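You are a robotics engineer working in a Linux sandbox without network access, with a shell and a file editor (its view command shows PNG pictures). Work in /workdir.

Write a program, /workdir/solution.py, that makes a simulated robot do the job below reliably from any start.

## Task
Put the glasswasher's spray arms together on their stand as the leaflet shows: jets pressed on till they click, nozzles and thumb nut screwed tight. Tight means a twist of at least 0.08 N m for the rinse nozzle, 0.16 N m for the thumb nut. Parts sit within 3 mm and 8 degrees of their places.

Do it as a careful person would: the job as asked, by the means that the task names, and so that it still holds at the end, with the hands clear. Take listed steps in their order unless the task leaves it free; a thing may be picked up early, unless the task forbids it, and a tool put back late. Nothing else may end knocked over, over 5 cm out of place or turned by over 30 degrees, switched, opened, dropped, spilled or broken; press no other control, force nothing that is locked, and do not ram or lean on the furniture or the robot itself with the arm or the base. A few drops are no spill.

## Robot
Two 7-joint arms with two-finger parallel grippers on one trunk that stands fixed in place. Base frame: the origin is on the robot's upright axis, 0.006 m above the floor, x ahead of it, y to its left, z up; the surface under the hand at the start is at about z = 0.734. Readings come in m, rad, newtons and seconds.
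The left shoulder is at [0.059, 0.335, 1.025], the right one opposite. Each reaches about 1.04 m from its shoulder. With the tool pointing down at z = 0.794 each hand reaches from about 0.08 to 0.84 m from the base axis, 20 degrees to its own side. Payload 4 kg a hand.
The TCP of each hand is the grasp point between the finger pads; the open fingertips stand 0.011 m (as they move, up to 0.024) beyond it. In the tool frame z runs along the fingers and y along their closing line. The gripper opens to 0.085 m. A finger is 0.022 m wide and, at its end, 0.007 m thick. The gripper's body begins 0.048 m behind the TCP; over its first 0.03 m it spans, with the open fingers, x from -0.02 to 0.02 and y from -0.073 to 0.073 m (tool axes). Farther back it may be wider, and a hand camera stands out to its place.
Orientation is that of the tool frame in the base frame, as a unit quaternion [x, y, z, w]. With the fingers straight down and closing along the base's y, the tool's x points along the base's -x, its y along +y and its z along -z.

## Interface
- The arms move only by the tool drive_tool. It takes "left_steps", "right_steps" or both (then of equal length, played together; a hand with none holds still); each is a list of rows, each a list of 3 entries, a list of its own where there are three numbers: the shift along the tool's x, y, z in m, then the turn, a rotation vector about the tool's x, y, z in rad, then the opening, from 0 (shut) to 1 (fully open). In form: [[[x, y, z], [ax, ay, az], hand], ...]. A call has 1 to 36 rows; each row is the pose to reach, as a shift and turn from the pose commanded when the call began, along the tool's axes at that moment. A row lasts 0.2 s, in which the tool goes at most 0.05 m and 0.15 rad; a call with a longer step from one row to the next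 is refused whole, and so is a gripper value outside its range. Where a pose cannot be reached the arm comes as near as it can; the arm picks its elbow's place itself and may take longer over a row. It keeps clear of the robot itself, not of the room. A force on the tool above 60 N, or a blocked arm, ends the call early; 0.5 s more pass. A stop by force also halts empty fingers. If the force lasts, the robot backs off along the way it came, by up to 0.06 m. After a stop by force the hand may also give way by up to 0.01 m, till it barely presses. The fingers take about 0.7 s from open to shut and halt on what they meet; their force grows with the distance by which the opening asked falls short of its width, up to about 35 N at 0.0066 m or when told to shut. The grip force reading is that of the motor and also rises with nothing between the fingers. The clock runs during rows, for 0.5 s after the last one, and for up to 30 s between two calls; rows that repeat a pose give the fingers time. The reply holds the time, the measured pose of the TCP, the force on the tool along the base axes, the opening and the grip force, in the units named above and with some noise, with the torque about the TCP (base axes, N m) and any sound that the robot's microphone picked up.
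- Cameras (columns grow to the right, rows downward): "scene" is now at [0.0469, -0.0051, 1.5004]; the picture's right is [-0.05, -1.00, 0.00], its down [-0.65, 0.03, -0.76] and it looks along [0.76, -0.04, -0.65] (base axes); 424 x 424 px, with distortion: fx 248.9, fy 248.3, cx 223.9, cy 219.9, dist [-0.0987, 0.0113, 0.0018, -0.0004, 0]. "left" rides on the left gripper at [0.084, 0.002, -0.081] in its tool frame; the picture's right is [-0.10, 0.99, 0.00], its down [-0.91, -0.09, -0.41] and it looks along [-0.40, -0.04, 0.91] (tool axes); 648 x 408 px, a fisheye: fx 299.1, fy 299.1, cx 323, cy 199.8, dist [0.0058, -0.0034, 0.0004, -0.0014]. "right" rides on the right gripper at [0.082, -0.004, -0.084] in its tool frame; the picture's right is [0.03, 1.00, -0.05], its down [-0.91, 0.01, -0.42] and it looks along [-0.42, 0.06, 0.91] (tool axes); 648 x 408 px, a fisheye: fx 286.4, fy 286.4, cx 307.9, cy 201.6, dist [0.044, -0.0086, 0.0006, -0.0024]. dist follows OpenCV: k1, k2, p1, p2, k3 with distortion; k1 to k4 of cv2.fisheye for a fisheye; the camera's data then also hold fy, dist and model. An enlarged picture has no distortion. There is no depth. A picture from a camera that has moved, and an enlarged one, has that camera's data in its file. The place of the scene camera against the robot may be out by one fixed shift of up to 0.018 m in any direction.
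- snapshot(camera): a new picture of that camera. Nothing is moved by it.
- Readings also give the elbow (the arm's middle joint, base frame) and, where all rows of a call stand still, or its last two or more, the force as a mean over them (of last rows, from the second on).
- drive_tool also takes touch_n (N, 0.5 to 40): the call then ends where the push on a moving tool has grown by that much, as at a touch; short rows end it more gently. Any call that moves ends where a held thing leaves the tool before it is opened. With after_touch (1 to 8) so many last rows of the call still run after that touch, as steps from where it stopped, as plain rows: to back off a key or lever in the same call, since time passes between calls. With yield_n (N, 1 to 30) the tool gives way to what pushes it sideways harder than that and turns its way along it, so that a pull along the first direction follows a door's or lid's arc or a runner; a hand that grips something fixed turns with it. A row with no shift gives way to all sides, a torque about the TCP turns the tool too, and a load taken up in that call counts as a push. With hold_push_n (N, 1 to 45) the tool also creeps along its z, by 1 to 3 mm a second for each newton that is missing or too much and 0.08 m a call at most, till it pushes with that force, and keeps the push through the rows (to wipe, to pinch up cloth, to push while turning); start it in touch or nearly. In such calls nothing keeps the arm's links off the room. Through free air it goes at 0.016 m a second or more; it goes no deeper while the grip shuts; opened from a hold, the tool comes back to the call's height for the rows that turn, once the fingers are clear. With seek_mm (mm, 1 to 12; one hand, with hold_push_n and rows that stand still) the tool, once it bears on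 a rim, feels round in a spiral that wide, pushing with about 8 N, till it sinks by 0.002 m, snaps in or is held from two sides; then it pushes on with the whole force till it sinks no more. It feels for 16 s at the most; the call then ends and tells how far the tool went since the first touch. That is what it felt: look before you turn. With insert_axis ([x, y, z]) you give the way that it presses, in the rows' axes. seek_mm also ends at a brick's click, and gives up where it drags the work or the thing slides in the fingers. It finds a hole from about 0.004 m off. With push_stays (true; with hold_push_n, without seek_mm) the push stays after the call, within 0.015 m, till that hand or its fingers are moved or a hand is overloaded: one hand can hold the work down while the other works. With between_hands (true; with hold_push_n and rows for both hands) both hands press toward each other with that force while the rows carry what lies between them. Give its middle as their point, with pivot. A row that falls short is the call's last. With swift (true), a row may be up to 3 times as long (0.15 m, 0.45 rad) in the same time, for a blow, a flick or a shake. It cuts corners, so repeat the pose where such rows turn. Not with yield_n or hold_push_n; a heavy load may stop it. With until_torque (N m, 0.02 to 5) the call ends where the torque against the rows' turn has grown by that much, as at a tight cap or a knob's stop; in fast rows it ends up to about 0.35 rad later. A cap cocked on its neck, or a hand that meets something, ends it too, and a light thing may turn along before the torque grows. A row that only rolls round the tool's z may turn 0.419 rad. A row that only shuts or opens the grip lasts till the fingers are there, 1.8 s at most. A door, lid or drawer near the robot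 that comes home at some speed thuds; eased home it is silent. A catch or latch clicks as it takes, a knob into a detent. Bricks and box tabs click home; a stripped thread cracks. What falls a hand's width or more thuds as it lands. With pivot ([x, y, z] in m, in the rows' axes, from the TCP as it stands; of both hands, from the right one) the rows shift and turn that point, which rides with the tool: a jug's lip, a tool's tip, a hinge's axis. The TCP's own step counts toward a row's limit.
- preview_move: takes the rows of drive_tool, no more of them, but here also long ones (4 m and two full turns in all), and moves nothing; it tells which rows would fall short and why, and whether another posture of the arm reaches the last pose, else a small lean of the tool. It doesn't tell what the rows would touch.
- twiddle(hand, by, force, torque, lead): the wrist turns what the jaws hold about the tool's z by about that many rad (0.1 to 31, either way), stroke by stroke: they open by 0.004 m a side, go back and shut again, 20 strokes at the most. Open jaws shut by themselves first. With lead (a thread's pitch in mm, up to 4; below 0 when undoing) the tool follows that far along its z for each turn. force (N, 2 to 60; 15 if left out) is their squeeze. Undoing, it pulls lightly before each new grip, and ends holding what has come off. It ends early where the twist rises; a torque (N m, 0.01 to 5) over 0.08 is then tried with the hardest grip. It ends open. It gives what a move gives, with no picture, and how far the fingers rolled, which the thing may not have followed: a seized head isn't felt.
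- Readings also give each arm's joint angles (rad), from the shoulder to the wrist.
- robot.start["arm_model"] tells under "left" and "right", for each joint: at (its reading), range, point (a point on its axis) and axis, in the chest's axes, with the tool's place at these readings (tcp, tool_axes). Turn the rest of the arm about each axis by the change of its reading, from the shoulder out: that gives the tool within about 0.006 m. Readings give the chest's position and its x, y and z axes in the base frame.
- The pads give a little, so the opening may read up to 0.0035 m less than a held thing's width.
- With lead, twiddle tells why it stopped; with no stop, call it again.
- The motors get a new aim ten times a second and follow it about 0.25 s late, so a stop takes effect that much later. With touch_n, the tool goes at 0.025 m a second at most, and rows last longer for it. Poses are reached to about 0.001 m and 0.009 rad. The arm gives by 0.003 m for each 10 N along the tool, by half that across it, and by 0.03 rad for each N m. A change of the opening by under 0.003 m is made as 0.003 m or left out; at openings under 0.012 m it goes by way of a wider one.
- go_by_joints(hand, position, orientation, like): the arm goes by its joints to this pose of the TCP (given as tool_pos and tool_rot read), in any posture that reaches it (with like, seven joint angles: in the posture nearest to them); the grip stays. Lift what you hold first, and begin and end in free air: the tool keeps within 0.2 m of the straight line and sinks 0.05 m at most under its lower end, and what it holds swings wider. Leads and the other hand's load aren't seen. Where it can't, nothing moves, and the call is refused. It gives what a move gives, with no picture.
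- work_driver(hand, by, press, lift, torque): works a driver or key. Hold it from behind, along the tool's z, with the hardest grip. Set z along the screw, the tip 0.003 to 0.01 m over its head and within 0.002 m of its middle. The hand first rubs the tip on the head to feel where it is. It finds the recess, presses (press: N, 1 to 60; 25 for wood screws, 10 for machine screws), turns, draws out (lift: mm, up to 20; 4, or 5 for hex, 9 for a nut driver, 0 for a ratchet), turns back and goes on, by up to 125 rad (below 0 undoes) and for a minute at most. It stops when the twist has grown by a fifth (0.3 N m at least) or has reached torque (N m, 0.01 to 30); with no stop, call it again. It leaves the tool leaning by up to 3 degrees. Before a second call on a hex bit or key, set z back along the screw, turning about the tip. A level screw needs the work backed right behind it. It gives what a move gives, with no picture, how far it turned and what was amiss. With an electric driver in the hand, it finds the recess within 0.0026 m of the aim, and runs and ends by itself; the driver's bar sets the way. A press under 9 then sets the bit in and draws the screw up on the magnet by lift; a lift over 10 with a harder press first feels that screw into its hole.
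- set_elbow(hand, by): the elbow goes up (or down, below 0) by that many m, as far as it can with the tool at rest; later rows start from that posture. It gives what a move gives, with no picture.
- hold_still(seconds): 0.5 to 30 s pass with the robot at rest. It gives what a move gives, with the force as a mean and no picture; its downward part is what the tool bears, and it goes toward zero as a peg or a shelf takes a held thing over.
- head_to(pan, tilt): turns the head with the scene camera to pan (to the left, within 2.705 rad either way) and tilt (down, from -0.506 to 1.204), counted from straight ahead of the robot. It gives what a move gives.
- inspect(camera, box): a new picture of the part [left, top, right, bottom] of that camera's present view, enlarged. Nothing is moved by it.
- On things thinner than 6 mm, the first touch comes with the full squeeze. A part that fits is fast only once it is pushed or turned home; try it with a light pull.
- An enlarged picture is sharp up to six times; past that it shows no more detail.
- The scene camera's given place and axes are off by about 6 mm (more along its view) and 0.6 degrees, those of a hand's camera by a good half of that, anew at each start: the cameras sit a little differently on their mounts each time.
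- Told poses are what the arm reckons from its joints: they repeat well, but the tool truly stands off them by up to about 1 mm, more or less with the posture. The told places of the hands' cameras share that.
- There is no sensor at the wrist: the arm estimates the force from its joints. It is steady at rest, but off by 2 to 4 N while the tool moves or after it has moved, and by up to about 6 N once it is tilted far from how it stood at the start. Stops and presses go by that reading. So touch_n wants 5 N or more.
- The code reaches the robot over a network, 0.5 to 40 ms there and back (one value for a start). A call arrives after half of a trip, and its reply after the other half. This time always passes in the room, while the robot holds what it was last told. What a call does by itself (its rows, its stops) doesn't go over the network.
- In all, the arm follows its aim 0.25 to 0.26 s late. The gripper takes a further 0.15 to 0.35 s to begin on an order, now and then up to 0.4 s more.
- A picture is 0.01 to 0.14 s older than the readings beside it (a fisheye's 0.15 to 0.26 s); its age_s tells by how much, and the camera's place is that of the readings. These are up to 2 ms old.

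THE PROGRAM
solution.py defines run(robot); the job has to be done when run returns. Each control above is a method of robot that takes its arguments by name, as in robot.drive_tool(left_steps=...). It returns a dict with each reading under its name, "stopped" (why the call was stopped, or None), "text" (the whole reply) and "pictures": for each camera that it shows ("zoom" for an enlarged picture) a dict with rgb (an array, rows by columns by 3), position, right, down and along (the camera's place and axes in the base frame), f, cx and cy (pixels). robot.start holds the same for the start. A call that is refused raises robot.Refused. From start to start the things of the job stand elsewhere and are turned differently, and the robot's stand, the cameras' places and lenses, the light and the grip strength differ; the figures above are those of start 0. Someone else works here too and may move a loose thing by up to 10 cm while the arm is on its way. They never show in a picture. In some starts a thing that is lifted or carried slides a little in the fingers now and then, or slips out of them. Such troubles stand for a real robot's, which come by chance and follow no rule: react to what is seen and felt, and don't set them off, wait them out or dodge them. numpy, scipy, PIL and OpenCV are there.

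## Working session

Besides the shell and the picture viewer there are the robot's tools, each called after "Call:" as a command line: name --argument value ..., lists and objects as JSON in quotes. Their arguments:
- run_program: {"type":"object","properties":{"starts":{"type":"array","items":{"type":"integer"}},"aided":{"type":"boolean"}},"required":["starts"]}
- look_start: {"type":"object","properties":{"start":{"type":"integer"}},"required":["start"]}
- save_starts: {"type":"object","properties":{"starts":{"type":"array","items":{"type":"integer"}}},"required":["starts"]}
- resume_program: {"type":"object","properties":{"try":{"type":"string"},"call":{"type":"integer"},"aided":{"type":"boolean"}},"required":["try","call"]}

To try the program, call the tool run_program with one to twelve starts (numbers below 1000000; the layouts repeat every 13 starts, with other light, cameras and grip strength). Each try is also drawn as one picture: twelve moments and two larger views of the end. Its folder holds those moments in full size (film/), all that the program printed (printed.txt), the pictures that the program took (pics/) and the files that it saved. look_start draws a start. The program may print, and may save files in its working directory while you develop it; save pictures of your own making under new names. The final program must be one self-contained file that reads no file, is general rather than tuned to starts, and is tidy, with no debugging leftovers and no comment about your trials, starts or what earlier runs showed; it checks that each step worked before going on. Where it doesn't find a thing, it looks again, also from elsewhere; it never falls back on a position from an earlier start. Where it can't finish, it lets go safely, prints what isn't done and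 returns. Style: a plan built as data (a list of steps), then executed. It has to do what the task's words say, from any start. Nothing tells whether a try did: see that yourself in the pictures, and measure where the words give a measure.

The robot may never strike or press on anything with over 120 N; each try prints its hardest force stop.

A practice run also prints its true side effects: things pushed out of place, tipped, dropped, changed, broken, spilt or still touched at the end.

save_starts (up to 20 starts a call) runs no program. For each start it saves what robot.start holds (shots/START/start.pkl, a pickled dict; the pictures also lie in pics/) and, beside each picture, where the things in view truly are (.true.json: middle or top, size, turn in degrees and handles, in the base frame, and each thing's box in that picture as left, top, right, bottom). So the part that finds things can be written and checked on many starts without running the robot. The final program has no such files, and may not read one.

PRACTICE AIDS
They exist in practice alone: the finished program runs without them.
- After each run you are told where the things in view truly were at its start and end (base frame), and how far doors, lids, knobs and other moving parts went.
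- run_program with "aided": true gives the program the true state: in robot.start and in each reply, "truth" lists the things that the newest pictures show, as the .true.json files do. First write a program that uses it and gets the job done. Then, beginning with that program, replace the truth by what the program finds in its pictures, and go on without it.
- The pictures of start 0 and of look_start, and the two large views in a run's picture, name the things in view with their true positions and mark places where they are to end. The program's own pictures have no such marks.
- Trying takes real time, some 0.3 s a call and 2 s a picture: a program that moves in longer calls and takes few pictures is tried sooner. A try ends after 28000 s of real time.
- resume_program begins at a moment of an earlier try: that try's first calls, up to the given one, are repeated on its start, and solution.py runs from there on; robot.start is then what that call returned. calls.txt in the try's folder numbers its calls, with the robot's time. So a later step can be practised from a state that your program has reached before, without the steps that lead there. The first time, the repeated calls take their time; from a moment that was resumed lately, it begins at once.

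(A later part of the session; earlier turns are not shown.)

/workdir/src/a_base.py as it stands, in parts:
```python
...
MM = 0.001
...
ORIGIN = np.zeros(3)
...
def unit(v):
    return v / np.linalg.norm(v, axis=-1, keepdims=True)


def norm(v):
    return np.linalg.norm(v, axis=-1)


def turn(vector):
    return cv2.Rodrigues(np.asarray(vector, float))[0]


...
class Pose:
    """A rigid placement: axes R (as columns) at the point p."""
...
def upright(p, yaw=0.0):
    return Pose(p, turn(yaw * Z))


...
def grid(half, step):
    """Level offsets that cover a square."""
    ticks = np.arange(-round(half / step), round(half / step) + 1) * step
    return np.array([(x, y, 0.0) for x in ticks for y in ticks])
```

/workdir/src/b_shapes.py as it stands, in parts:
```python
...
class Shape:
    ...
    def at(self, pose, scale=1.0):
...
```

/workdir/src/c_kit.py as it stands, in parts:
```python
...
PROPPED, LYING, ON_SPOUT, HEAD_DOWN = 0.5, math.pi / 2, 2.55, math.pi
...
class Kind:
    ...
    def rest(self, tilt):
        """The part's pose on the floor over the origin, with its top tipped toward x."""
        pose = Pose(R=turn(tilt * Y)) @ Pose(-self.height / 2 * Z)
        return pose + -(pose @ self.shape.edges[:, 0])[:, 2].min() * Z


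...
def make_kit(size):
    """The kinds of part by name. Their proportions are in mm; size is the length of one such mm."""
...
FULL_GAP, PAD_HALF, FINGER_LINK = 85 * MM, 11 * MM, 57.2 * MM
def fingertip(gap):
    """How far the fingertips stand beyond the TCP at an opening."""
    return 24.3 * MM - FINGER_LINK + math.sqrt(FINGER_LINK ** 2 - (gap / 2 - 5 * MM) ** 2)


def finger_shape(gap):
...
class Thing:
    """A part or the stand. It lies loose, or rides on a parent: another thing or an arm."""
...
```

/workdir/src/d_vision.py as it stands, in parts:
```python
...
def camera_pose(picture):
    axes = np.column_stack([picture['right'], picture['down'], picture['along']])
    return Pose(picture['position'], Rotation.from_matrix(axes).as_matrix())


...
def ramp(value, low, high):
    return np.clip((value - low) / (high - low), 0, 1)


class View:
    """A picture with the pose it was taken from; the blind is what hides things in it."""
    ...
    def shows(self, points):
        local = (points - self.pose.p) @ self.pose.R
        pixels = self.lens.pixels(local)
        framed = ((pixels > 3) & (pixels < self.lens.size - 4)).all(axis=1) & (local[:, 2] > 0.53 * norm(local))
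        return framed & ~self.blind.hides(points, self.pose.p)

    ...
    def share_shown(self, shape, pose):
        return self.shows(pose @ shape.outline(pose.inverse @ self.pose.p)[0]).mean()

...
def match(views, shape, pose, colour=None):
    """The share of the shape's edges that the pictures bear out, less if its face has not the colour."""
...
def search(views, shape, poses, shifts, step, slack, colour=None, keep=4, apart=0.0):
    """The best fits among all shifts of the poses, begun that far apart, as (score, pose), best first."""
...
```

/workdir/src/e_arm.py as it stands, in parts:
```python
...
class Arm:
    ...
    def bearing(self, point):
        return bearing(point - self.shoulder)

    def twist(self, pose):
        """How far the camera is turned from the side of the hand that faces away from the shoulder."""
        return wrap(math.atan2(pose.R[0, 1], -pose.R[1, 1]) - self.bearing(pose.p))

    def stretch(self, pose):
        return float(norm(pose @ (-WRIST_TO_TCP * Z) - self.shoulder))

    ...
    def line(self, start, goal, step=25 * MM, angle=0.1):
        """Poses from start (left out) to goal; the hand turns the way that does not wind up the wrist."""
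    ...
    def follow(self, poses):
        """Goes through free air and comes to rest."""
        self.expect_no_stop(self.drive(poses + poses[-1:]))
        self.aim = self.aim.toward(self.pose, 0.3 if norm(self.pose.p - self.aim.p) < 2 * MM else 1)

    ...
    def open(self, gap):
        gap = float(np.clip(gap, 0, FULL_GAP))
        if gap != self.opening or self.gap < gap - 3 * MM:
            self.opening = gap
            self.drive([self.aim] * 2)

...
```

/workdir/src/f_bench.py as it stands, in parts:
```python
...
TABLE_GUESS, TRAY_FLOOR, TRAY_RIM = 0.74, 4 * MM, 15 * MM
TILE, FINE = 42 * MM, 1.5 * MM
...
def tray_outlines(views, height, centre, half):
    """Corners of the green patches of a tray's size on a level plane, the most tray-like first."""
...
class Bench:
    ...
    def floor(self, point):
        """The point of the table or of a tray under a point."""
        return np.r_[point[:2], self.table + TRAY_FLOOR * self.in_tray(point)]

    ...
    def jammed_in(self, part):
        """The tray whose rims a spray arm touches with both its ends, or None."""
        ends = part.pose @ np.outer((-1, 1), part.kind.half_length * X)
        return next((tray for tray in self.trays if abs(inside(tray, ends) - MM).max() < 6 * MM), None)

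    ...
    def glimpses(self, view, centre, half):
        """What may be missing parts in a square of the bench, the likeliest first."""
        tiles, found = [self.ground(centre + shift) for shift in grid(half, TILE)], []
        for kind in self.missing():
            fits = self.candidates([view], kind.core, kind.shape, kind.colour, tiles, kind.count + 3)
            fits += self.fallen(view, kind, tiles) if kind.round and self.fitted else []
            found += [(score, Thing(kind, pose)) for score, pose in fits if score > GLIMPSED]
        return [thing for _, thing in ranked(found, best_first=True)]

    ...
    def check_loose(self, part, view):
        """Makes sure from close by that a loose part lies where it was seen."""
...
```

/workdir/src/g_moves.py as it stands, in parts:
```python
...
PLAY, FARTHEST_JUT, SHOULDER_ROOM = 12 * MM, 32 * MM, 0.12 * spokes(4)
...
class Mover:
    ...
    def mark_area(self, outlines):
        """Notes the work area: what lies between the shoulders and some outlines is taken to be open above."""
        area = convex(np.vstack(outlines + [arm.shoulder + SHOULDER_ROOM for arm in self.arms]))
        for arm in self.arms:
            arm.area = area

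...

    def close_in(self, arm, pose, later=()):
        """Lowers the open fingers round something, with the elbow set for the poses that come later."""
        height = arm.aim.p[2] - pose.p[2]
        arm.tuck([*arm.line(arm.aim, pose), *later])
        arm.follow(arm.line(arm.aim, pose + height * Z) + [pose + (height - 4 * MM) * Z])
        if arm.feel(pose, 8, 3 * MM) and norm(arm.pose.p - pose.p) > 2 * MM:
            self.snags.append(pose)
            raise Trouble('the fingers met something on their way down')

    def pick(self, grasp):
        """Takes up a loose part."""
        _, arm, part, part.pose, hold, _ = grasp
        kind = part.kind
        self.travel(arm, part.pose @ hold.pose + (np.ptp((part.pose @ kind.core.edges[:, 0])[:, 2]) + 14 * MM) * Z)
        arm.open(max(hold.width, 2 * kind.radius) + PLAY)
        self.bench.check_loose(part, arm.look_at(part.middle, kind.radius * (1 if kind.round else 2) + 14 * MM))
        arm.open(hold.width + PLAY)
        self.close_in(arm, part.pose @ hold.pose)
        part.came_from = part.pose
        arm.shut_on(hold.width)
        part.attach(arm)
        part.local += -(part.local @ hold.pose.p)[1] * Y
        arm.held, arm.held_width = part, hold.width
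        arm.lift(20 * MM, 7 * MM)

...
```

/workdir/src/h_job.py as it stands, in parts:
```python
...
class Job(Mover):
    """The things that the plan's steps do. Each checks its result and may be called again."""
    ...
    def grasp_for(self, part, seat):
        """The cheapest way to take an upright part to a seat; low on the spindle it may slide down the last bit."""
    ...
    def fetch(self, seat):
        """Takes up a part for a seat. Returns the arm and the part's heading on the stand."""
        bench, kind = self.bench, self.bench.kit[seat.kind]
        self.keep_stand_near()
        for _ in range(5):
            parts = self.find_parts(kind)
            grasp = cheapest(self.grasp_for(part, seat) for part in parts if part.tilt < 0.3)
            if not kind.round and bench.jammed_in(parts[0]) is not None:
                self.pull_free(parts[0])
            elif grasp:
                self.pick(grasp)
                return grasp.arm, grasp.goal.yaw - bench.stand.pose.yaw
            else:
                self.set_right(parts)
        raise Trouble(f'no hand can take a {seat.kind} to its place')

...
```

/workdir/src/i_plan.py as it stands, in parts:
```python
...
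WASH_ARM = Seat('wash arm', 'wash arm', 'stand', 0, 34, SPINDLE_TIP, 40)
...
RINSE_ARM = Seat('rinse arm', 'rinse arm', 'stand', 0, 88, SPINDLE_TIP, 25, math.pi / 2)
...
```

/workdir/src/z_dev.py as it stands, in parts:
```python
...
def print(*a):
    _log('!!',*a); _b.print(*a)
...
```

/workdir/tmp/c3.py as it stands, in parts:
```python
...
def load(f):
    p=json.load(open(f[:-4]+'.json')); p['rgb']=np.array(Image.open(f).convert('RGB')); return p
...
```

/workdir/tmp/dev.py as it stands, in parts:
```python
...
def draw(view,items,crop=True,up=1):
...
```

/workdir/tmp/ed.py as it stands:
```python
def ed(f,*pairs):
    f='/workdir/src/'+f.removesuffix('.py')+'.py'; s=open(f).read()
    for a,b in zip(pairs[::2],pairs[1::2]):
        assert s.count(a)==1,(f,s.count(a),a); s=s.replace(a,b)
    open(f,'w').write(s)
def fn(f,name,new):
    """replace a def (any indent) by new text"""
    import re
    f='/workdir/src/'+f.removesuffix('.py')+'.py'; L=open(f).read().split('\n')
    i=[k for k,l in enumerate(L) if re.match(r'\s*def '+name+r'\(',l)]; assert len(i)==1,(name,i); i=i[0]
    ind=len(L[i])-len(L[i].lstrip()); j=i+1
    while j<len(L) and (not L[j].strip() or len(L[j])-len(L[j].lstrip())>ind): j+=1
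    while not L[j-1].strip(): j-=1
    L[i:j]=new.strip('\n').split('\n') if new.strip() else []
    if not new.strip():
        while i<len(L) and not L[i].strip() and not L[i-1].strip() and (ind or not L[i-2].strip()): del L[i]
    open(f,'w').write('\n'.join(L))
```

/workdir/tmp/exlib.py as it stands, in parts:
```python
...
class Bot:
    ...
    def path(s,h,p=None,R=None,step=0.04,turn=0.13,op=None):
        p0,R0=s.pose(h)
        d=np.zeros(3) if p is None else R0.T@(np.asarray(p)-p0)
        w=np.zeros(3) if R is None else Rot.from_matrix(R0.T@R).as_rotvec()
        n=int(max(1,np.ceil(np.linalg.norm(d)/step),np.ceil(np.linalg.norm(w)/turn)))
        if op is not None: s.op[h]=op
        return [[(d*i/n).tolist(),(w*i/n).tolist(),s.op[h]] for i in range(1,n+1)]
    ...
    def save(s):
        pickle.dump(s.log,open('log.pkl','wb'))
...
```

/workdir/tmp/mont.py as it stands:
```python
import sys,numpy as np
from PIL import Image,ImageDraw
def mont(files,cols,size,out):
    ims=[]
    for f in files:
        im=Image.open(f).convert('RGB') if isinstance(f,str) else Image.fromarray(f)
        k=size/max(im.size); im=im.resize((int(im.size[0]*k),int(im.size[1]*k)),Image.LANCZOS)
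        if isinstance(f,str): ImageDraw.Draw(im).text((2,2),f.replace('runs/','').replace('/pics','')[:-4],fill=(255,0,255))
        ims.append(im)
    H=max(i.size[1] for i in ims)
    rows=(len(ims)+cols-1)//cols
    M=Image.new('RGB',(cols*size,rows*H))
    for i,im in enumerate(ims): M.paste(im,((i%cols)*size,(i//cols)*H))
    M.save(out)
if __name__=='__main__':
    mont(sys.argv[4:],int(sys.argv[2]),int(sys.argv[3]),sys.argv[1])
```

View /workdir/tmp/m.png

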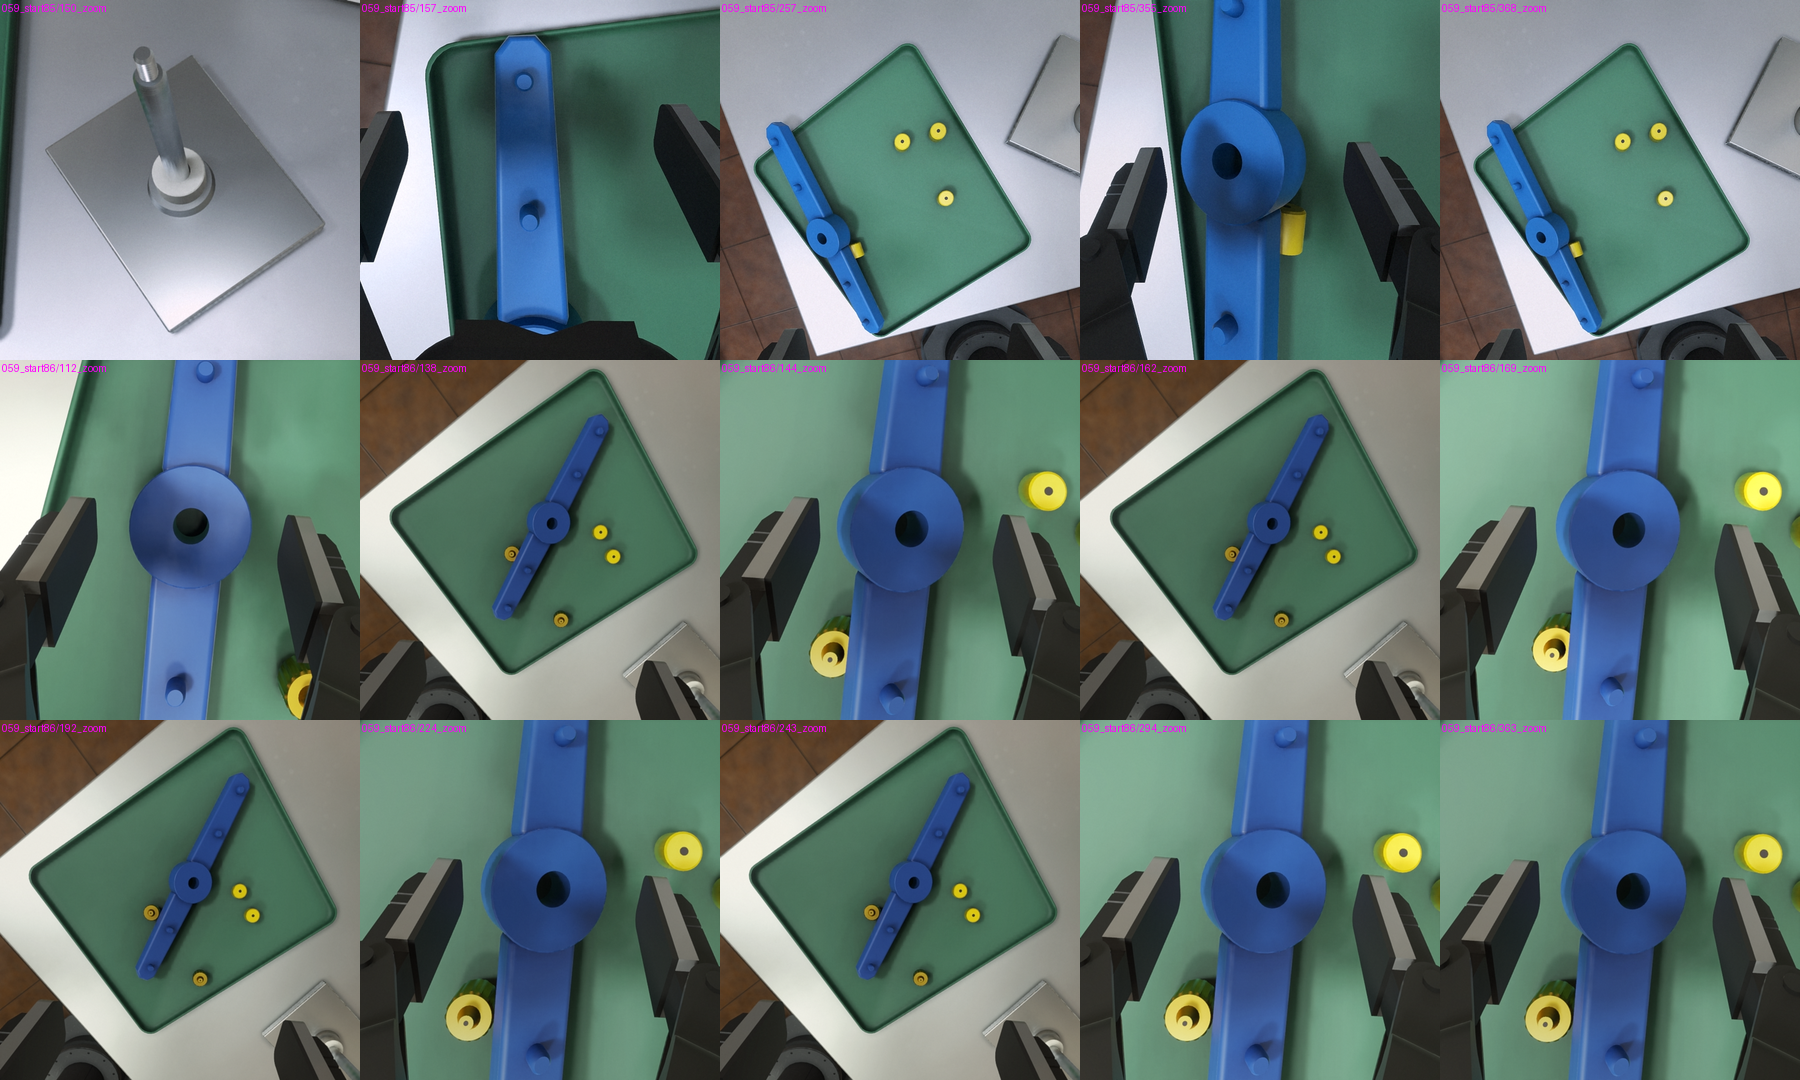

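```bash
cd /workdir; cat > tmp/fin.py <<'EOF'
exec(open('/workdir/tmp/dev.py').read())
import json,os
from PIL import Image
class Fin:
    def __init__(s,run):
        s.dir=f'/workdir/runs/{run}/pics/'; n=run.split('start')[1]
        st=pickle.load(open(f'/workdir/shots/{n}/start.pkl','rb'))
        class R: start=st
        s.job=Job(R); s.arms={a.side:a for a in s.job.arms}
        s.truth=json.load(open(f'/workdir/shots/{n}/pics/000_scene.true.json'))['things']
        b=s.bench=s.job.bench; T=lambda n:[t for t in s.truth if t['name']==n]
        b.size=T('wash arm')[0]['size'][0]/279.6; b.kit=make_kit(b.size); b.table=T('spindle stand')[0]['foot_top_z'][0]; b.measured=True
        t=T('spindle stand')[0]; b.fitted['stand']=Thing(b.kit['stand'],upright([*t['centre'][:2],b.table],np.radians(t['yaw'])))
        fs=sorted(f[:-4] for f in os.listdir(s.dir) if f.endswith('.png') and not f.startswith('000'))
        for i,f in enumerate(fs):
            side=f.split('_')[1]
            if side in s.arms and not s.arms[side].calibrated:
                ns=[g for g in fs[i+2:i+10] if g.endswith('zoom')]; p=s.pic(ns[1]); cam=camera_pose(p)
                d=unit(cam.R@np.r_[(np.array(p['rgb'].shape[1::-1])/2-[p['cx'],p['cy']])/p['f'],1])
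                N={'bearing bush':'bush','wash arm':'wash arm','spacer sleeve':'sleeve','wash jet':'jet'}
                t=min((t for t in s.truth if t['name'] in N),key=lambda t:norm(np.cross(np.array(t['centre'])-cam.p,d)))
                s.cal(ns,s.arms[side],b.kit[N[t['name']]],np.r_[t['centre'][:2],t['foot_top_z'][0]+b.kit[N[t['name']]].height])
            if side in s.arms and len(b.trays)<2:
                v=s.view(f,side); c=v.pose@(0.39*Z); o=tray_outlines([v],b.table+TRAY_RIM,c,.3)[0]
                if all(norm(o.mean(0)-x.mean(0))>.1 for x in b.trays): b.trays.append(o)
        s.job.mark_area(b.trays)
    def pic(s,n):
        n=n if isinstance(n,str) else f'{n:03d}_zoom'
        p=json.load(open(s.dir+n+'.json')); p['rgb']=np.array(Image.open(s.dir+n+'.png').convert('RGB')); return p
    def view(s,n,side,gap=FULL_GAP):
        p=s.pic(n); cam=camera_pose(p); a=s.arms[side]
        return View(p,cam@a.mount_error,finger_shape(gap).at(cam@a.mount.inverse))
    def cal(s,ns,arm,kind,top):
        guess=np.r_[np.zeros(6),top,1.0]; doubt=np.r_[[3*MM]*3,[0.005]*3,0.01,0.01,MM,0.003]; state,S=guess,[]
        def misses(values):
            error, found = Pose(values[:3], turn(values[3:6])), [(values - guess) / doubt]
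            for camera, seen in S:
                miss = (camera @ error).inverse @ values[6:9] - seen * values[9]
                found.append((miss - 0.8 * unit(seen) * (miss @ unit(seen))) / (0.2 * MM))
            return np.concatenate(found)
        for n in ns:
            top=state[6:9]; v=s.view(n,arm.side)
            poses = [Pose(top + share * (v.pose.p - top)) for share in np.linspace(-0.12, 0.12, 11)]
            score, found = search([v], kind.core.at(Pose(-kind.height * state[9] * Z), state[9]), poses, grid(14 * MM, MM), MM, [5 * MM] * 3 + [0] * 3)[0]
            if score<.45: continue
            S.append((v.pose @ arm.mount_error.inverse, v.pose.inverse @ found.p / state[9]))
            state = least_squares(misses, state, x_scale=doubt, loss='soft_l1').x
            arm.mount_error=Pose(state[:3], turn(state[3:6]))
        arm.calibrated=True
def att(p): return f'mid {(p@(13*MM*Z)*1000).round(1)} yaw {np.degrees(bearing(p.R[:,0])):.0f} pitch {math.asin(p.R[2,0]):.2f} roll {math.asin(p.R[2,1]):.2f}'
def sheet(ims,cols,size,out='/workdir/tmp/o.png'):
    ims=[cv2.resize(i,(size,size)) for i in ims]; ims+=[np.zeros_like(ims[0])]*(-len(ims)%cols)
    Image.fromarray(np.vstack([np.hstack(ims[i:i+cols]) for i in range(0,len(ims),cols)])).save(out)
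EOF
python3 - <<'EOF'
import sys; sys.path.insert(0,'/workdir/tmp')
from ed import *
fn('f_bench','make_out_arm','''
    def make_out_arm(self, view, part):
        """A spray arm that was glimpsed, whose end or side may be propped on something, as (score, thing)."""
        kind, level, top = part.kind, part.pose, part.kind.height * Z
        attitudes = [Pose(top, turn(pitch * Y) @ turn(roll * X)) @ Pose(-top)
                     for pitch in np.linspace(-0.14, 0.14, 5) for roll in np.linspace(-0.6, 0.6, 7)]
        poses = [level @ attitude + lift * MM * unit(view.pose.p - level.p)
                 for lift in (0, 7, 14, 24) for attitude in attitudes]
        slack = [3 * MM, 3 * MM, 5 * MM, 0.1, 0.05, 0.03]
        score, pose = search([view], kind.shape, poses, grid(7.5 * MM, FINE), FINE, slack, kind.colour, 8)[0]
        level_score = match([view], kind.shape, level, kind.colour)
        if score < level_score + 0.08 or pose.p[2] < level.p[2] + 2 * MM:
            score, pose = level_score, level
        return score * ramp(view.share_shown(kind.shape, pose), 0.4, 0.8), Thing(kind, pose)
''')
EOF
cat > tmp/r1.py <<'EOF'
exec(open('/workdir/tmp/fin.py').read())
ims=[]
for run,side,pairs in [('059_start85','left',[(257,355),(368,355)]),('059_start86','right',[(138,144),(162,169),(192,224),(243,294),(312,363)])]:
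    f=Fin(run); b=f.bench; kind=b.kit['wash arm']
    b.missing=lambda:[kind]
    for far,near in pairs:
        v=f.view(far,side); tray=min(b.trays,key=lambda t:norm(t.mean(0)-v.pose@(0.39*Z)))
        t0=time.time(); gl=b.glimpses(v,b.floor(tray.mean(0)),0.19)
        res=[(match([v],kind.shape,g.pose,kind.colour),*b.make_out_arm(v,g)) for g in gl]
        for g,s,t in res: print(run,far,f'{g:.2f} {s:.2f}',att(t.pose),f'{time.time()-t0:.1f}s')
        if not res: print(run,far,'none'); continue
        _,s,t=max(res,key=lambda r:r[1]); ims.append(draw(v,[(kind.shape,t.pose)],up=2))
        b.loose=[t]; w=f.view(near,side,2*kind.radius+PLAY)
        try: b.check_loose(t,w); print('   near',f'{match([w],kind.shape,t.pose,kind.colour):.2f}',att(t.pose))
        except Trouble as e: print('   ',e)
        ims.append(draw(w,[(kind.shape,t.pose)],crop=False)); b.loose=[]
sheet(ims[:2]+ims[4:6]+ims[-2:],3,520)
EOF
python3 tmp/r1.py
```

```text
059_start85 257 0.19 0.38 mid [665.3 301.2 766.3] yaw 11 pitch 0.05 roll -0.42 2.0s
059_start85 257 0.19 0.00 mid [848.6 425.  753. ] yaw 165 pitch -0.00 roll 0.00 2.0s
   near 0.35 mid [664.3 301.1 766.3] yaw 10 pitch 0.05 roll -0.42
059_start85 368 0.19 0.34 mid [666.1 301.2 763.3] yaw 10 pitch 0.06 roll -0.19 2.0s
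059_start85 368 0.19 0.00 mid [853.4 425.4 753.1] yaw 166 pitch -0.00 roll -0.00 2.0s
    the wash arm is not where it was seen
059_start86 138 0.30 0.63 mid [ 797.1 -204.7  773.4] yaw 167 pitch 0.04 roll -0.39 1.6s
   near 0.62 mid [ 797.5 -204.8  773.5] yaw 167 pitch 0.04 roll -0.39
059_start86 162 0.30 0.64 mid [ 796.8 -204.7  773.2] yaw 167 pitch 0.04 roll -0.39 1.6s
   near 0.63 mid [ 797.4 -204.8  773.7] yaw 167 pitch 0.04 roll -0.39
059_start86 192 0.40 0.63 mid [ 797.2 -208.1  772.3] yaw 168 pitch 0.04 roll -0.34 1.6s
   near 0.65 mid [ 797.7 -207.9  772.8] yaw 168 pitch 0.04 roll -0.34
059_start86 243 0.40 0.63 mid [ 797.  -208.1  772.8] yaw 168 pitch 0.04 roll -0.34 1.6s
   near 0.64 mid [ 797.4 -208.3  773. ] yaw 168 pitch 0.04 roll -0.34
059_start86 312 0.41 0.64 mid [ 796.9 -207.9  772.5] yaw 168 pitch 0.04 roll -0.34 1.6s
   near 0.64 mid [ 797.5 -208.   772.6] yaw 168 pitch 0.04 roll -0.34
```

View /workdir/tmp/o.png

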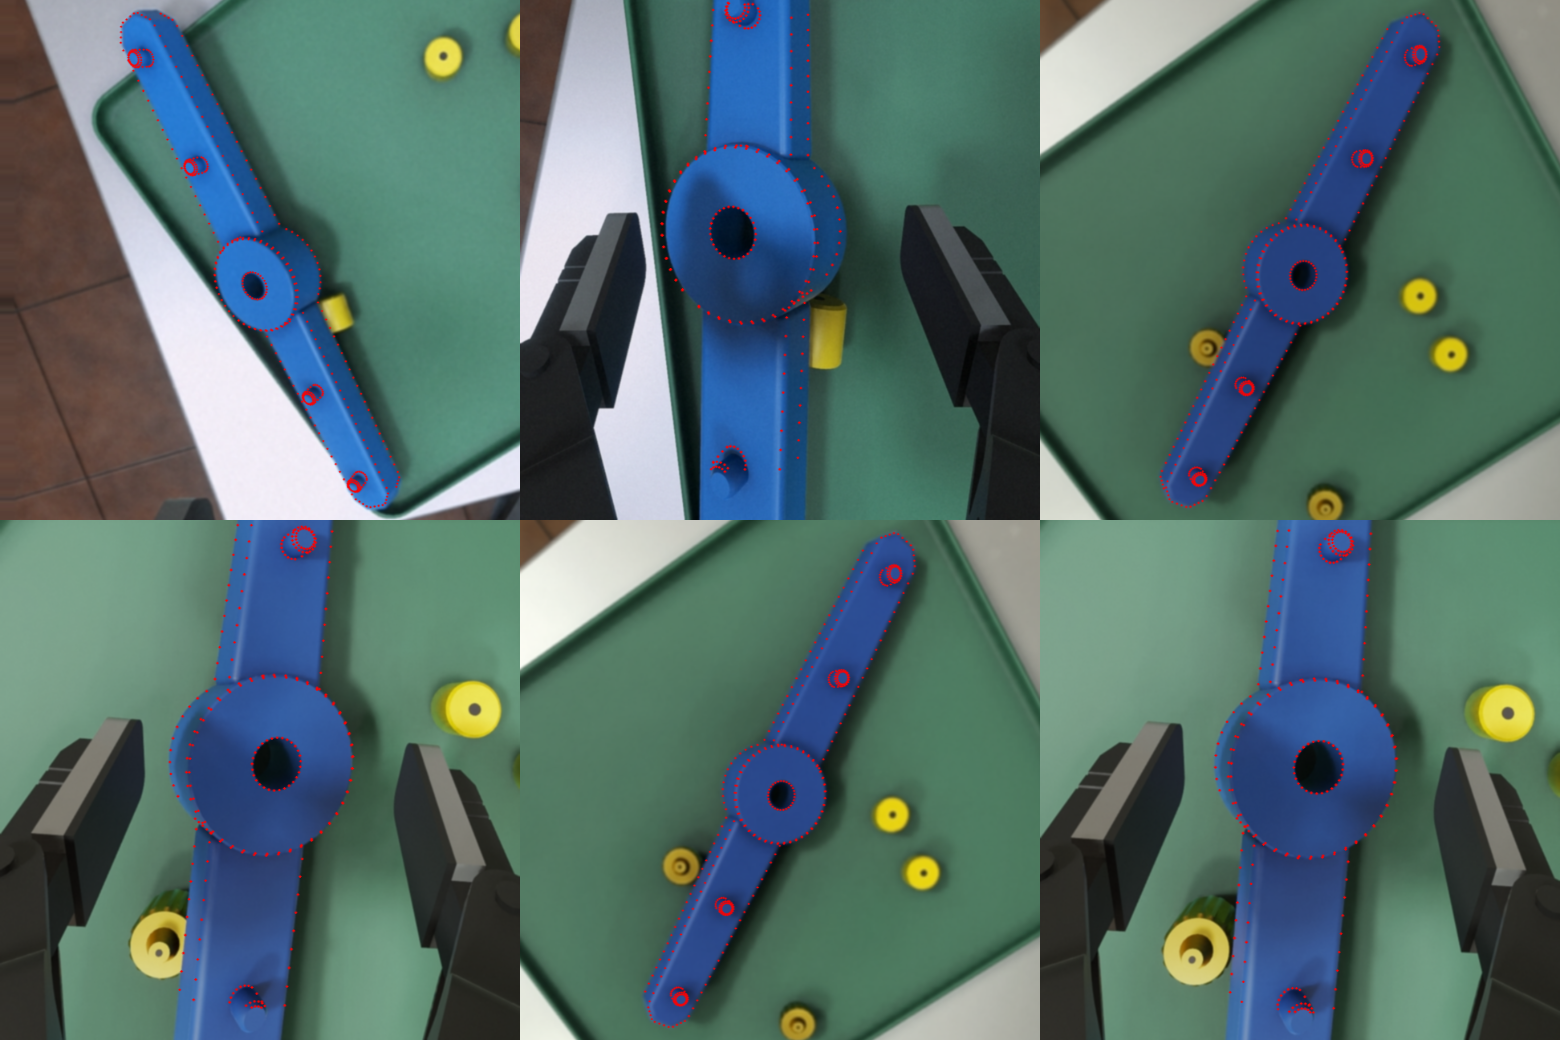

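```bash
cd /workdir && python3 - <<'EOF'
import sys; sys.path.insert(0,'/workdir/tmp')
from ed import *
fn('f_bench','make_out_arm','''
    def make_out_arm(self, view, part):
        """A spray arm that was glimpsed, whose end or side may be propped on something, as (score, thing)."""
        kind, level, top = part.kind, part.pose, part.kind.height * Z
        toward_eye = unit(view.pose.p - level.p)
        pose = level + 12 * MM * toward_eye
        for step in (2 * FINE, FINE):
            rolls, pitches, yaws, lifts = np.outer((0.6, 0.14, 0.04, 12 * MM), np.linspace(-1, 1, 5)) * step / (2 * FINE)
            poses = [pose @ Pose(top, turn(pitch * Y + yaw * Z) @ turn(roll * X)) @ Pose(-top) + lift * toward_eye
                     for roll, pitch, yaw, lift in itertools.product(rolls, pitches, yaws[::2], lifts[::2])]
            slack = [3 * MM, 3 * MM, 5 * MM, 0.1, 0.05, 0.03]
            score, pose = search([view], kind.shape, poses, grid(4 * step, step), step, slack, kind.colour, 8)[0]
        level_score = match([view], kind.shape, level, kind.colour)
        if score < level_score + 0.08 or pose.p[2] < level.p[2] + 2 * MM:
            score, pose = level_score, level
        return score * ramp(view.share_shown(kind.shape, pose), 0.4, 0.8), Thing(kind, pose)
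''')
EOF
cat > tmp/r2.py <<'EOF'
exec(open('/workdir/tmp/fin.py').read())
GLIMPSED=0.05
for run,true,first in [('059_start85',[.664,.301,.770],250),('059_start86',[.798,-.208,.774],190)]:
    f=Fin(run); b=f.bench; kind=b.kit['wash arm']; b.missing=lambda:[kind]; k=0
    for n in sorted(g[:-4] for g in os.listdir(f.dir) if g.endswith('zoom.png') and int(g[:3])>first):
        p=f.pic(n)
        if p['f']>700 or p['position'][2]<1.05: continue
        side='right' if run.endswith('86') else 'left'
        v=f.view(n,side)
        if not v.shows(np.array([true])).all(): continue
        k+=1
        if k>9: break
        t0=time.time(); gl=b.glimpses(v,b.floor(np.array(true)+[.02,-.05,0]),0.19)
        res=[(match([v],kind.shape,g.pose,kind.colour),*b.make_out_arm(v,g)) for g in gl[:2]]
        if not res: print(run,n,'none'); continue
        g,s,t=max(res,key=lambda r:r[1])
        print(run,n,[round(r[0],2) for r in res],[round(r[1],2) for r in res],f'shown {v.share_shown(kind.shape,t.pose):.2f}',att(t.pose),f'{time.time()-t0:.1f}s')
EOF
python3 tmp/r2.py
```

```text
059_start85 257_zoom [0.19, 0.19] [np.float64(0.6), np.float64(0.0)] shown 1.00 mid [665.4 300.8 768.4] yaw 11 pitch 0.03 roll -0.51 3.2s
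059_start85 279_zoom [0.14, 0.11] [np.float64(0.06), np.float64(0.35)] shown 0.67 mid [661.3 298.4 768.6] yaw 11 pitch 0.02 roll -0.53 3.5s
059_start85 293_zoom [0.25, 0.16] [np.float64(0.63), np.float64(0.0)] shown 0.82 mid [665.  300.6 767.3] yaw 11 pitch 0.02 roll -0.52 3.1s
059_start85 296_zoom [0.21, 0.17] [np.float64(0.63), np.float64(0.0)] shown 1.00 mid [665.1 300.6 768.7] yaw 11 pitch 0.03 roll -0.51 3.2s
059_start85 298_zoom [0.21, 0.2] [np.float64(0.62), np.float64(0.62)] shown 1.00 mid [665.1 300.6 768.7] yaw 11 pitch 0.03 roll -0.52 3.5s
059_start85 315_zoom [0.14, 0.12] [np.float64(0.46), np.float64(0.0)] shown 0.84 mid [660.8 297.9 768.2] yaw 12 pitch 0.02 roll -0.55 3.2s
059_start85 318_zoom [0.12, 0.09] [np.float64(0.0), np.float64(0.13)] shown 0.54 mid [760. 310. 777.] yaw 25 pitch -0.15 roll -0.68 3.1s
059_start85 332_zoom [0.14, 0.14] [np.float64(0.57), np.float64(0.57)] shown 0.81 mid [665.5 300.7 768.4] yaw 11 pitch 0.04 roll -0.51 3.3s
059_start85 334_zoom [0.14, 0.11] [np.float64(0.57), np.float64(0.02)] shown 1.00 mid [665.5 300.9 768.1] yaw 11 pitch 0.03 roll -0.50 3.3s
059_start86 192_zoom [0.4, 0.08] [np.float64(0.63), np.float64(0.03)] shown 1.00 mid [ 797.2 -208.1  772.3] yaw 168 pitch 0.04 roll -0.34 3.3s
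059_start86 206_zoom [0.35, 0.22] [np.float64(0.46), np.float64(0.46)] shown 0.69 mid [ 797.  -207.8  772.5] yaw 168 pitch 0.03 roll -0.35 3.3s
059_start86 217_zoom [0.3, 0.11] [np.float64(0.45), np.float64(0.04)] shown 0.66 mid [ 797.1 -208.2  772. ] yaw 168 pitch 0.04 roll -0.34 3.0s
059_start86 218_zoom [0.3, 0.17] [np.float64(0.2), np.float64(0.2)] shown 0.53 mid [ 797.7 -207.7  776.6] yaw 168 pitch 0.01 roll -0.34 3.0s
059_start86 219_zoom [0.3] [np.float64(0.66)] shown 1.00 mid [ 797.2 -208.2  772.6] yaw 168 pitch 0.04 roll -0.35 2.3s
059_start86 220_zoom [0.35, 0.15] [np.float64(0.64), np.float64(0.04)] shown 0.79 mid [ 797.1 -208.   772. ] yaw 168 pitch 0.03 roll -0.33 3.1s
059_start86 221_zoom [0.3] [np.float64(0.64)] shown 1.00 mid [ 797.1 -208.2  772.4] yaw 168 pitch 0.04 roll -0.34 2.2s
059_start86 243_zoom [0.4] [np.float64(0.63)] shown 1.00 mid [ 797.  -208.1  772.7] yaw 168 pitch 0.04 roll -0.34 2.2s
059_start86 256_zoom [0.34, 0.23] [np.float64(0.47), np.float64(0.47)] shown 0.70 mid [ 797.3 -208.2  772.9] yaw 168 pitch 0.03 roll -0.35 3.3s
```

Call:
save_starts --starts '[76,77,78,79,80,81,82,83,84,87,74,72,75]'

```text
shots/76: start.pkl, pics/000_scene.true.json, pics/000_right.true.json, pics/000_left.true.json
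shots/77: start.pkl, pics/000_scene.true.json, pics/000_right.true.json, pics/000_left.true.json
shots/78: start.pkl, pics/000_scene.true.json, pics/000_right.true.json, pics/000_left.true.json
shots/79: start.pkl, pics/000_scene.true.json, pics/000_right.true.json, pics/000_left.true.json
shots/80: start.pkl, pics/000_scene.true.json, pics/000_right.true.json, pics/000_left.true.json
shots/81: start.pkl, pics/000_scene.true.json, pics/000_right.true.json, pics/000_left.true.json
shots/82: start.pkl, pics/000_scene.true.json, pics/000_right.true.json, pics/000_left.true.json
shots/83: start.pkl, pics/000_scene.true.json, pics/000_right.true.json, pics/000_left.true.json
shots/84: start.pkl, pics/000_scene.true.json, pics/000_right.true.json, pics/000_left.true.json
shots/87: start.pkl, pics/000_scene.true.json, pics/000_right.true.json, pics/000_left.true.json
shots/74: start.pkl, pics/000_scene.true.json, pics/000_right.true.json, pics/000_left.true.json
shots/72: start.pkl, pics/000_scene.true.json, pics/000_right.true.json, pics/000_left.true.json
shots/75: start.pkl, pics/000_scene.true.json, pics/000_right.true.json, pics/000_left.true.json
```

```bash
cd /workdir && cat > tmp/r3.py <<'EOF'
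exec(open('/workdir/tmp/fin.py').read())
GLIMPSED=0.09
run=sys.argv[1]
f=Fin(run); b=f.bench
fs=sorted(g[:-4] for g in os.listdir(f.dir) if g.endswith('.png') and not g.startswith('000'))
out=[]
for i,n in enumerate(fs):
    side=n.split('_')[1]
    if side not in f.arms: continue
    v=f.view(fs[i+1],side); tray=min(b.trays,key=lambda t:norm(t.mean(0)-v.pose@(0.39*Z)))
    for name in ('wash arm','rinse arm'):
        kind=b.kit[name]; b.missing=lambda:[kind]; tr=[t for t in f.truth if t['name']==name][0]
        for g in b.glimpses(v,b.floor(tray.mean(0)),0.19):
            s,t=b.make_out_arm(v,g); d=norm((t.middle-tr['centre'])[:2])
            if s>0.22: out.append(f"{n[:3]}{name[0]} {s:.2f}"+(f' FALSE{d*1000:.0f}' if d>5*MM else '')+(f' tilt{t.tilt:.2f}' if t.tilt>0.001 else ''))
print(run,' | '.join(out))
EOF
nproc; for r in 059_start76 059_start77 059_start78 059_start79 059_start80 059_start81 059_start82 059_start83 059_start84 059_start87 053_start74 053_start72 053_start75; do echo $r; done | OMP_NUM_THREADS=1 xargs -P 4 -n1 python3 tmp/r3.py 2>&1 | cut -c1-400
```

```text
2
059_start79 009w 0.57 | 050r 0.55 | 093r 0.56 | 108w 0.57
059_start77 010w 0.62 | 047r 0.50 | 086r 0.51 | 102w 0.59 | 128r 0.51
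059_start78 009r 0.51 | 054w 0.67 | 093w 0.68 | 106r 0.53 | 292r 0.53
059_start76 009w 0.63 | 050r 0.46 | 093r 0.45 | 105w 0.61 | 342r 0.46
059_start80 009w 0.60 | 050r 0.40 | 093r 0.39 | 109w 0.61
059_start81 009w 0.59 | 046r 0.53 | 089r 0.51 | 103w 0.60
059_start82 009w 0.61 | 054r 0.55 | 097r 0.56 | 111w 0.55
059_start83 009w 0.53 | 049r 0.56 | 092r 0.57 | 107w 0.53
059_start84 009w 0.61 | 049r 0.55 | 093r 0.55 | 107w 0.62
059_start87 008r 0.52 | 051r 0.52 | 064w 0.59 | 322r 0.53
053_start74 008r 0.50 | 043r 0.50 | 058w 0.62 | 333r 0.50
053_start75 011r 0.46 | 046r 0.48 | 059w 0.58 | 185r 0.48
053_start72 009w 0.59 | 046r 0.50 | 082r 0.46 | 095w 0.63 | 260w 0.63 FALSE14 tilt0.04 | 270r 0.47
```

```bash
cd /workdir && python3 - <<'EOF'
import sys; sys.path.insert(0,'/workdir/tmp')
from ed import *
ed('f_bench',"""        for step in (2 * FINE, FINE):
            rolls, pitches, yaws, lifts = np.outer((0.6, 0.14, 0.04, 12 * MM), np.linspace(-1, 1, 5)) * step / (2 * FINE)
""","""        for span, step in ((1, 2 * FINE), (0.5, FINE)):
            rolls, pitches, yaws, lifts = np.outer((0.6, 0.14, 0.04, 12 * MM), np.linspace(-span, span, 5))
""",
"""            slack = [3 * MM, 3 * MM, 5 * MM, 0.1, 0.05, 0.03]
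            score, pose = search([view], kind.shape, poses, grid(4""","""            score, pose = search([view], kind.shape, poses, grid(4""",
"""        toward_eye = unit(view.pose.p - level.p)
""","""        toward_eye, slack = unit(view.pose.p - level.p), [3 * MM, 3 * MM, 5 * MM, 0.1, 0.05, 0.03]
""",
"""            found += [(score, Thing(kind, pose)) for score, pose in fits if score > GLIMPSED]
""","""            least = GLIMPSED if kind.round else GLIMPSED / 2
            found += [(score, Thing(kind, pose)) for score, pose in fits if score > least]
""")
ed('g_moves',"def close_in(self, arm, pose, later=()):","def close_in(self, arm, pose, later=(), up=Z):",
"arm.follow(arm.line(arm.aim, pose + height * Z) + [pose + (height - 4 * MM) * Z])","arm.follow(arm.line(arm.aim, pose + height * up) + [pose + (height - 4 * MM) * up])",
"        self.close_in(arm, part.pose @ hold.pose)\n","        self.close_in(arm, part.pose @ hold.pose, up=Z if kind.round else part.pose.R[:, 2])\n")
ed('h_job',"for part in parts if part.tilt < 0.3)","for part in parts if part.tilt < 0.3 or not kind.round)")
EOF
cat > tmp/r4.py <<'EOF'
exec(open('/workdir/tmp/fin.py').read())
N={'bearing bush':'bush','spacer sleeve':'sleeve','wash jet':'jet','rinse nozzle':'nozzle','thumb nut':'nut'}
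def gs(g):
    if not g or not g.arm: return 'none'
    a=g.start@g.hold.pose
    return f'{g.cost:.1f} {g.arm.side} lean {math.asin(g.hold.pose.R[2,0]):.2f} at {(g.hold.pose@(fingertip(g.hold.width)*Z)*1000).round()} w {g.hold.width*1000:.0f} twist {g.arm.twist(a):.2f} stretch {g.arm.stretch(a):.3f}'
for run,side,far in [('059_start85','left',368),('059_start86','right',138)]:
    f=Fin(run); b=f.bench; kind=b.kit['wash arm']; job=f.job
    v=f.view(far,side); tray=min(b.trays,key=lambda t:norm(t.mean(0)-v.pose@(0.39*Z)))
    b.missing=lambda:[kind]
    s,t=max((b.make_out_arm(v,g) for g in b.glimpses(v,b.floor(tray.mean(0)),0.19)),key=lambda r:r[0])
    others=[Thing(b.kit[N[x['name']]],Pose([*x['centre'][:2],x['foot_top_z'][0]])) for x in f.truth if x['name'] in N]
    if run.endswith('85'): others.append(Thing(b.kit['jet'],upright(b.floor(np.array([.635,.273,0])),0.2)@b.kit['jet'].rest(LYING)))
    for o in (others,[]):
        b.loose=[t]+o
        print(run,att(t.pose),b.jammed_in(t) is not None,gs(job.grasp_for(t,WASH_ARM)))
    base=t.pose
    for name,seat in (('wash arm',WASH_ARM),('rinse arm',RINSE_ARM)):
      for roll in (-.8,-.6,-.4,-.2,.2,.4,.6,.8):
        k=b.kit[name]; p=upright(ORIGIN,base.yaw)@Pose(R=turn(roll*X)); p=p+(b.floor(tray.mean(0))-(p@k.shape.edges[:,0])[:,2].min()*Z)
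        u=Thing(k,p); b.loose=[u]; print('   ',name,roll,gs(job.grasp_for(u,seat)))
EOF
python3 tmp/r4.py
```

```text
059_start85 mid [665.5 301.  768.5] yaw 11 pitch 0.03 roll -0.51 False none
059_start85 mid [665.5 301.  768.5] yaw 11 pitch 0.03 roll -0.51 False none
    wash arm -0.8 21.7 left lean 0.66 at [-42.   0.  10.] w 29 twist 0.39 stretch 0.356
    wash arm -0.6 20.6 left lean 0.54 at [-43.   0.   9.] w 29 twist 0.39 stretch 0.386
    wash arm -0.4 20.6 left lean 0.54 at [-43.   0.   9.] w 29 twist 0.40 stretch 0.398
    wash arm -0.2 18.2 left lean 0.66 at [ 5.  0. 10.] w 54 twist 0.38 stretch 0.436
    wash arm 0.2 9.5 right lean 0.54 at [4. 0. 9.] w 54 twist -0.52 stretch 0.653
    wash arm 0.4 12.1 right lean 0.54 at [-43.   0.   9.] w 29 twist -0.54 stretch 0.581
    wash arm 0.6 12.0 right lean 0.54 at [-43.   0.   9.] w 29 twist -0.54 stretch 0.557
    wash arm 0.8 12.0 right lean 0.54 at [-43.   0.   9.] w 29 twist -0.53 stretch 0.542
    rinse arm -0.8 none
    rinse arm -0.6 11.1 left lean 0.42 at [-44.   0.   7.] w 14 twist 0.39 stretch 0.417
    rinse arm -0.4 10.3 left lean 0.30 at [-45.   0.   6.] w 14 twist 0.40 stretch 0.463
    rinse arm -0.2 7.7 left lean 0.30 at [2. 0. 6.] w 39 twist 0.38 stretch 0.527
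    rinse arm 0.2 7.7 left lean 0.30 at [2. 0. 6.] w 39 twist 0.39 stretch 0.582
    rinse arm 0.4 10.3 left lean 0.30 at [-45.   0.   6.] w 14 twist 0.43 stretch 0.579
    rinse arm 0.6 10.3 left lean 0.30 at [-45.   0.   6.] w 14 twist 0.44 stretch 0.615
    rinse arm 0.8 10.3 left lean 0.30 at [-45.   0.   6.] w 14 twist 0.45 stretch 0.652
059_start86 mid [ 797.1 -204.7  773.3] yaw 167 pitch 0.04 roll -0.39 False 13.2 right lean 0.66 at [-38.   0.  10.] w 26 twist -0.43 stretch 0.496
059_start86 mid [ 797.1 -204.7  773.3] yaw 167 pitch 0.04 roll -0.39 False 12.1 right lean 0.54 at [-39.   0.   9.] w 26 twist -0.43 stretch 0.524
    wash arm -0.8 none
    wash arm -0.6 11.9 right lean 0.54 at [-39.   0.   9.] w 26 twist -0.40 stretch 0.480
    wash arm -0.4 11.9 right lean 0.54 at [-39.   0.   9.] w 26 twist -0.40 stretch 0.494
    wash arm -0.2 9.0 right lean 0.54 at [4. 0. 9.] w 49 twist -0.39 stretch 0.557
    wash arm 0.2 9.0 right lean 0.54 at [4. 0. 9.] w 49 twist -0.40 stretch 0.612
    wash arm 0.4 12.0 right lean 0.54 at [-39.   0.   9.] w 26 twist -0.43 stretch 0.610
    wash arm 0.6 12.0 right lean 0.54 at [-39.   0.   9.] w 26 twist -0.44 stretch 0.644
    wash arm 0.8 none
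    rinse arm -0.8 none
    rinse arm -0.6 10.9 right lean 0.15 at [-42.   0.   5.] w 13 twist -0.39 stretch 0.592
    rinse arm -0.4 10.9 right lean 0.15 at [-42.   0.   5.] w 13 twist -0.40 stretch 0.605
    rinse arm -0.2 7.9 right lean 0.15 at [1. 0. 5.] w 35 twist -0.38 stretch 0.665
    rinse arm 0.2 8.2 right lean 0.30 at [2. 0. 6.] w 35 twist -0.40 stretch 0.676
    rinse arm 0.4 11.2 right lean 0.30 at [-41.   0.   6.] w 13 twist -0.43 stretch 0.673
    rinse arm 0.6 12.6 right lean 0.42 at [-40.   0.   7.] w 13 twist -0.44 stretch 0.676
    rinse arm 0.8 none
```

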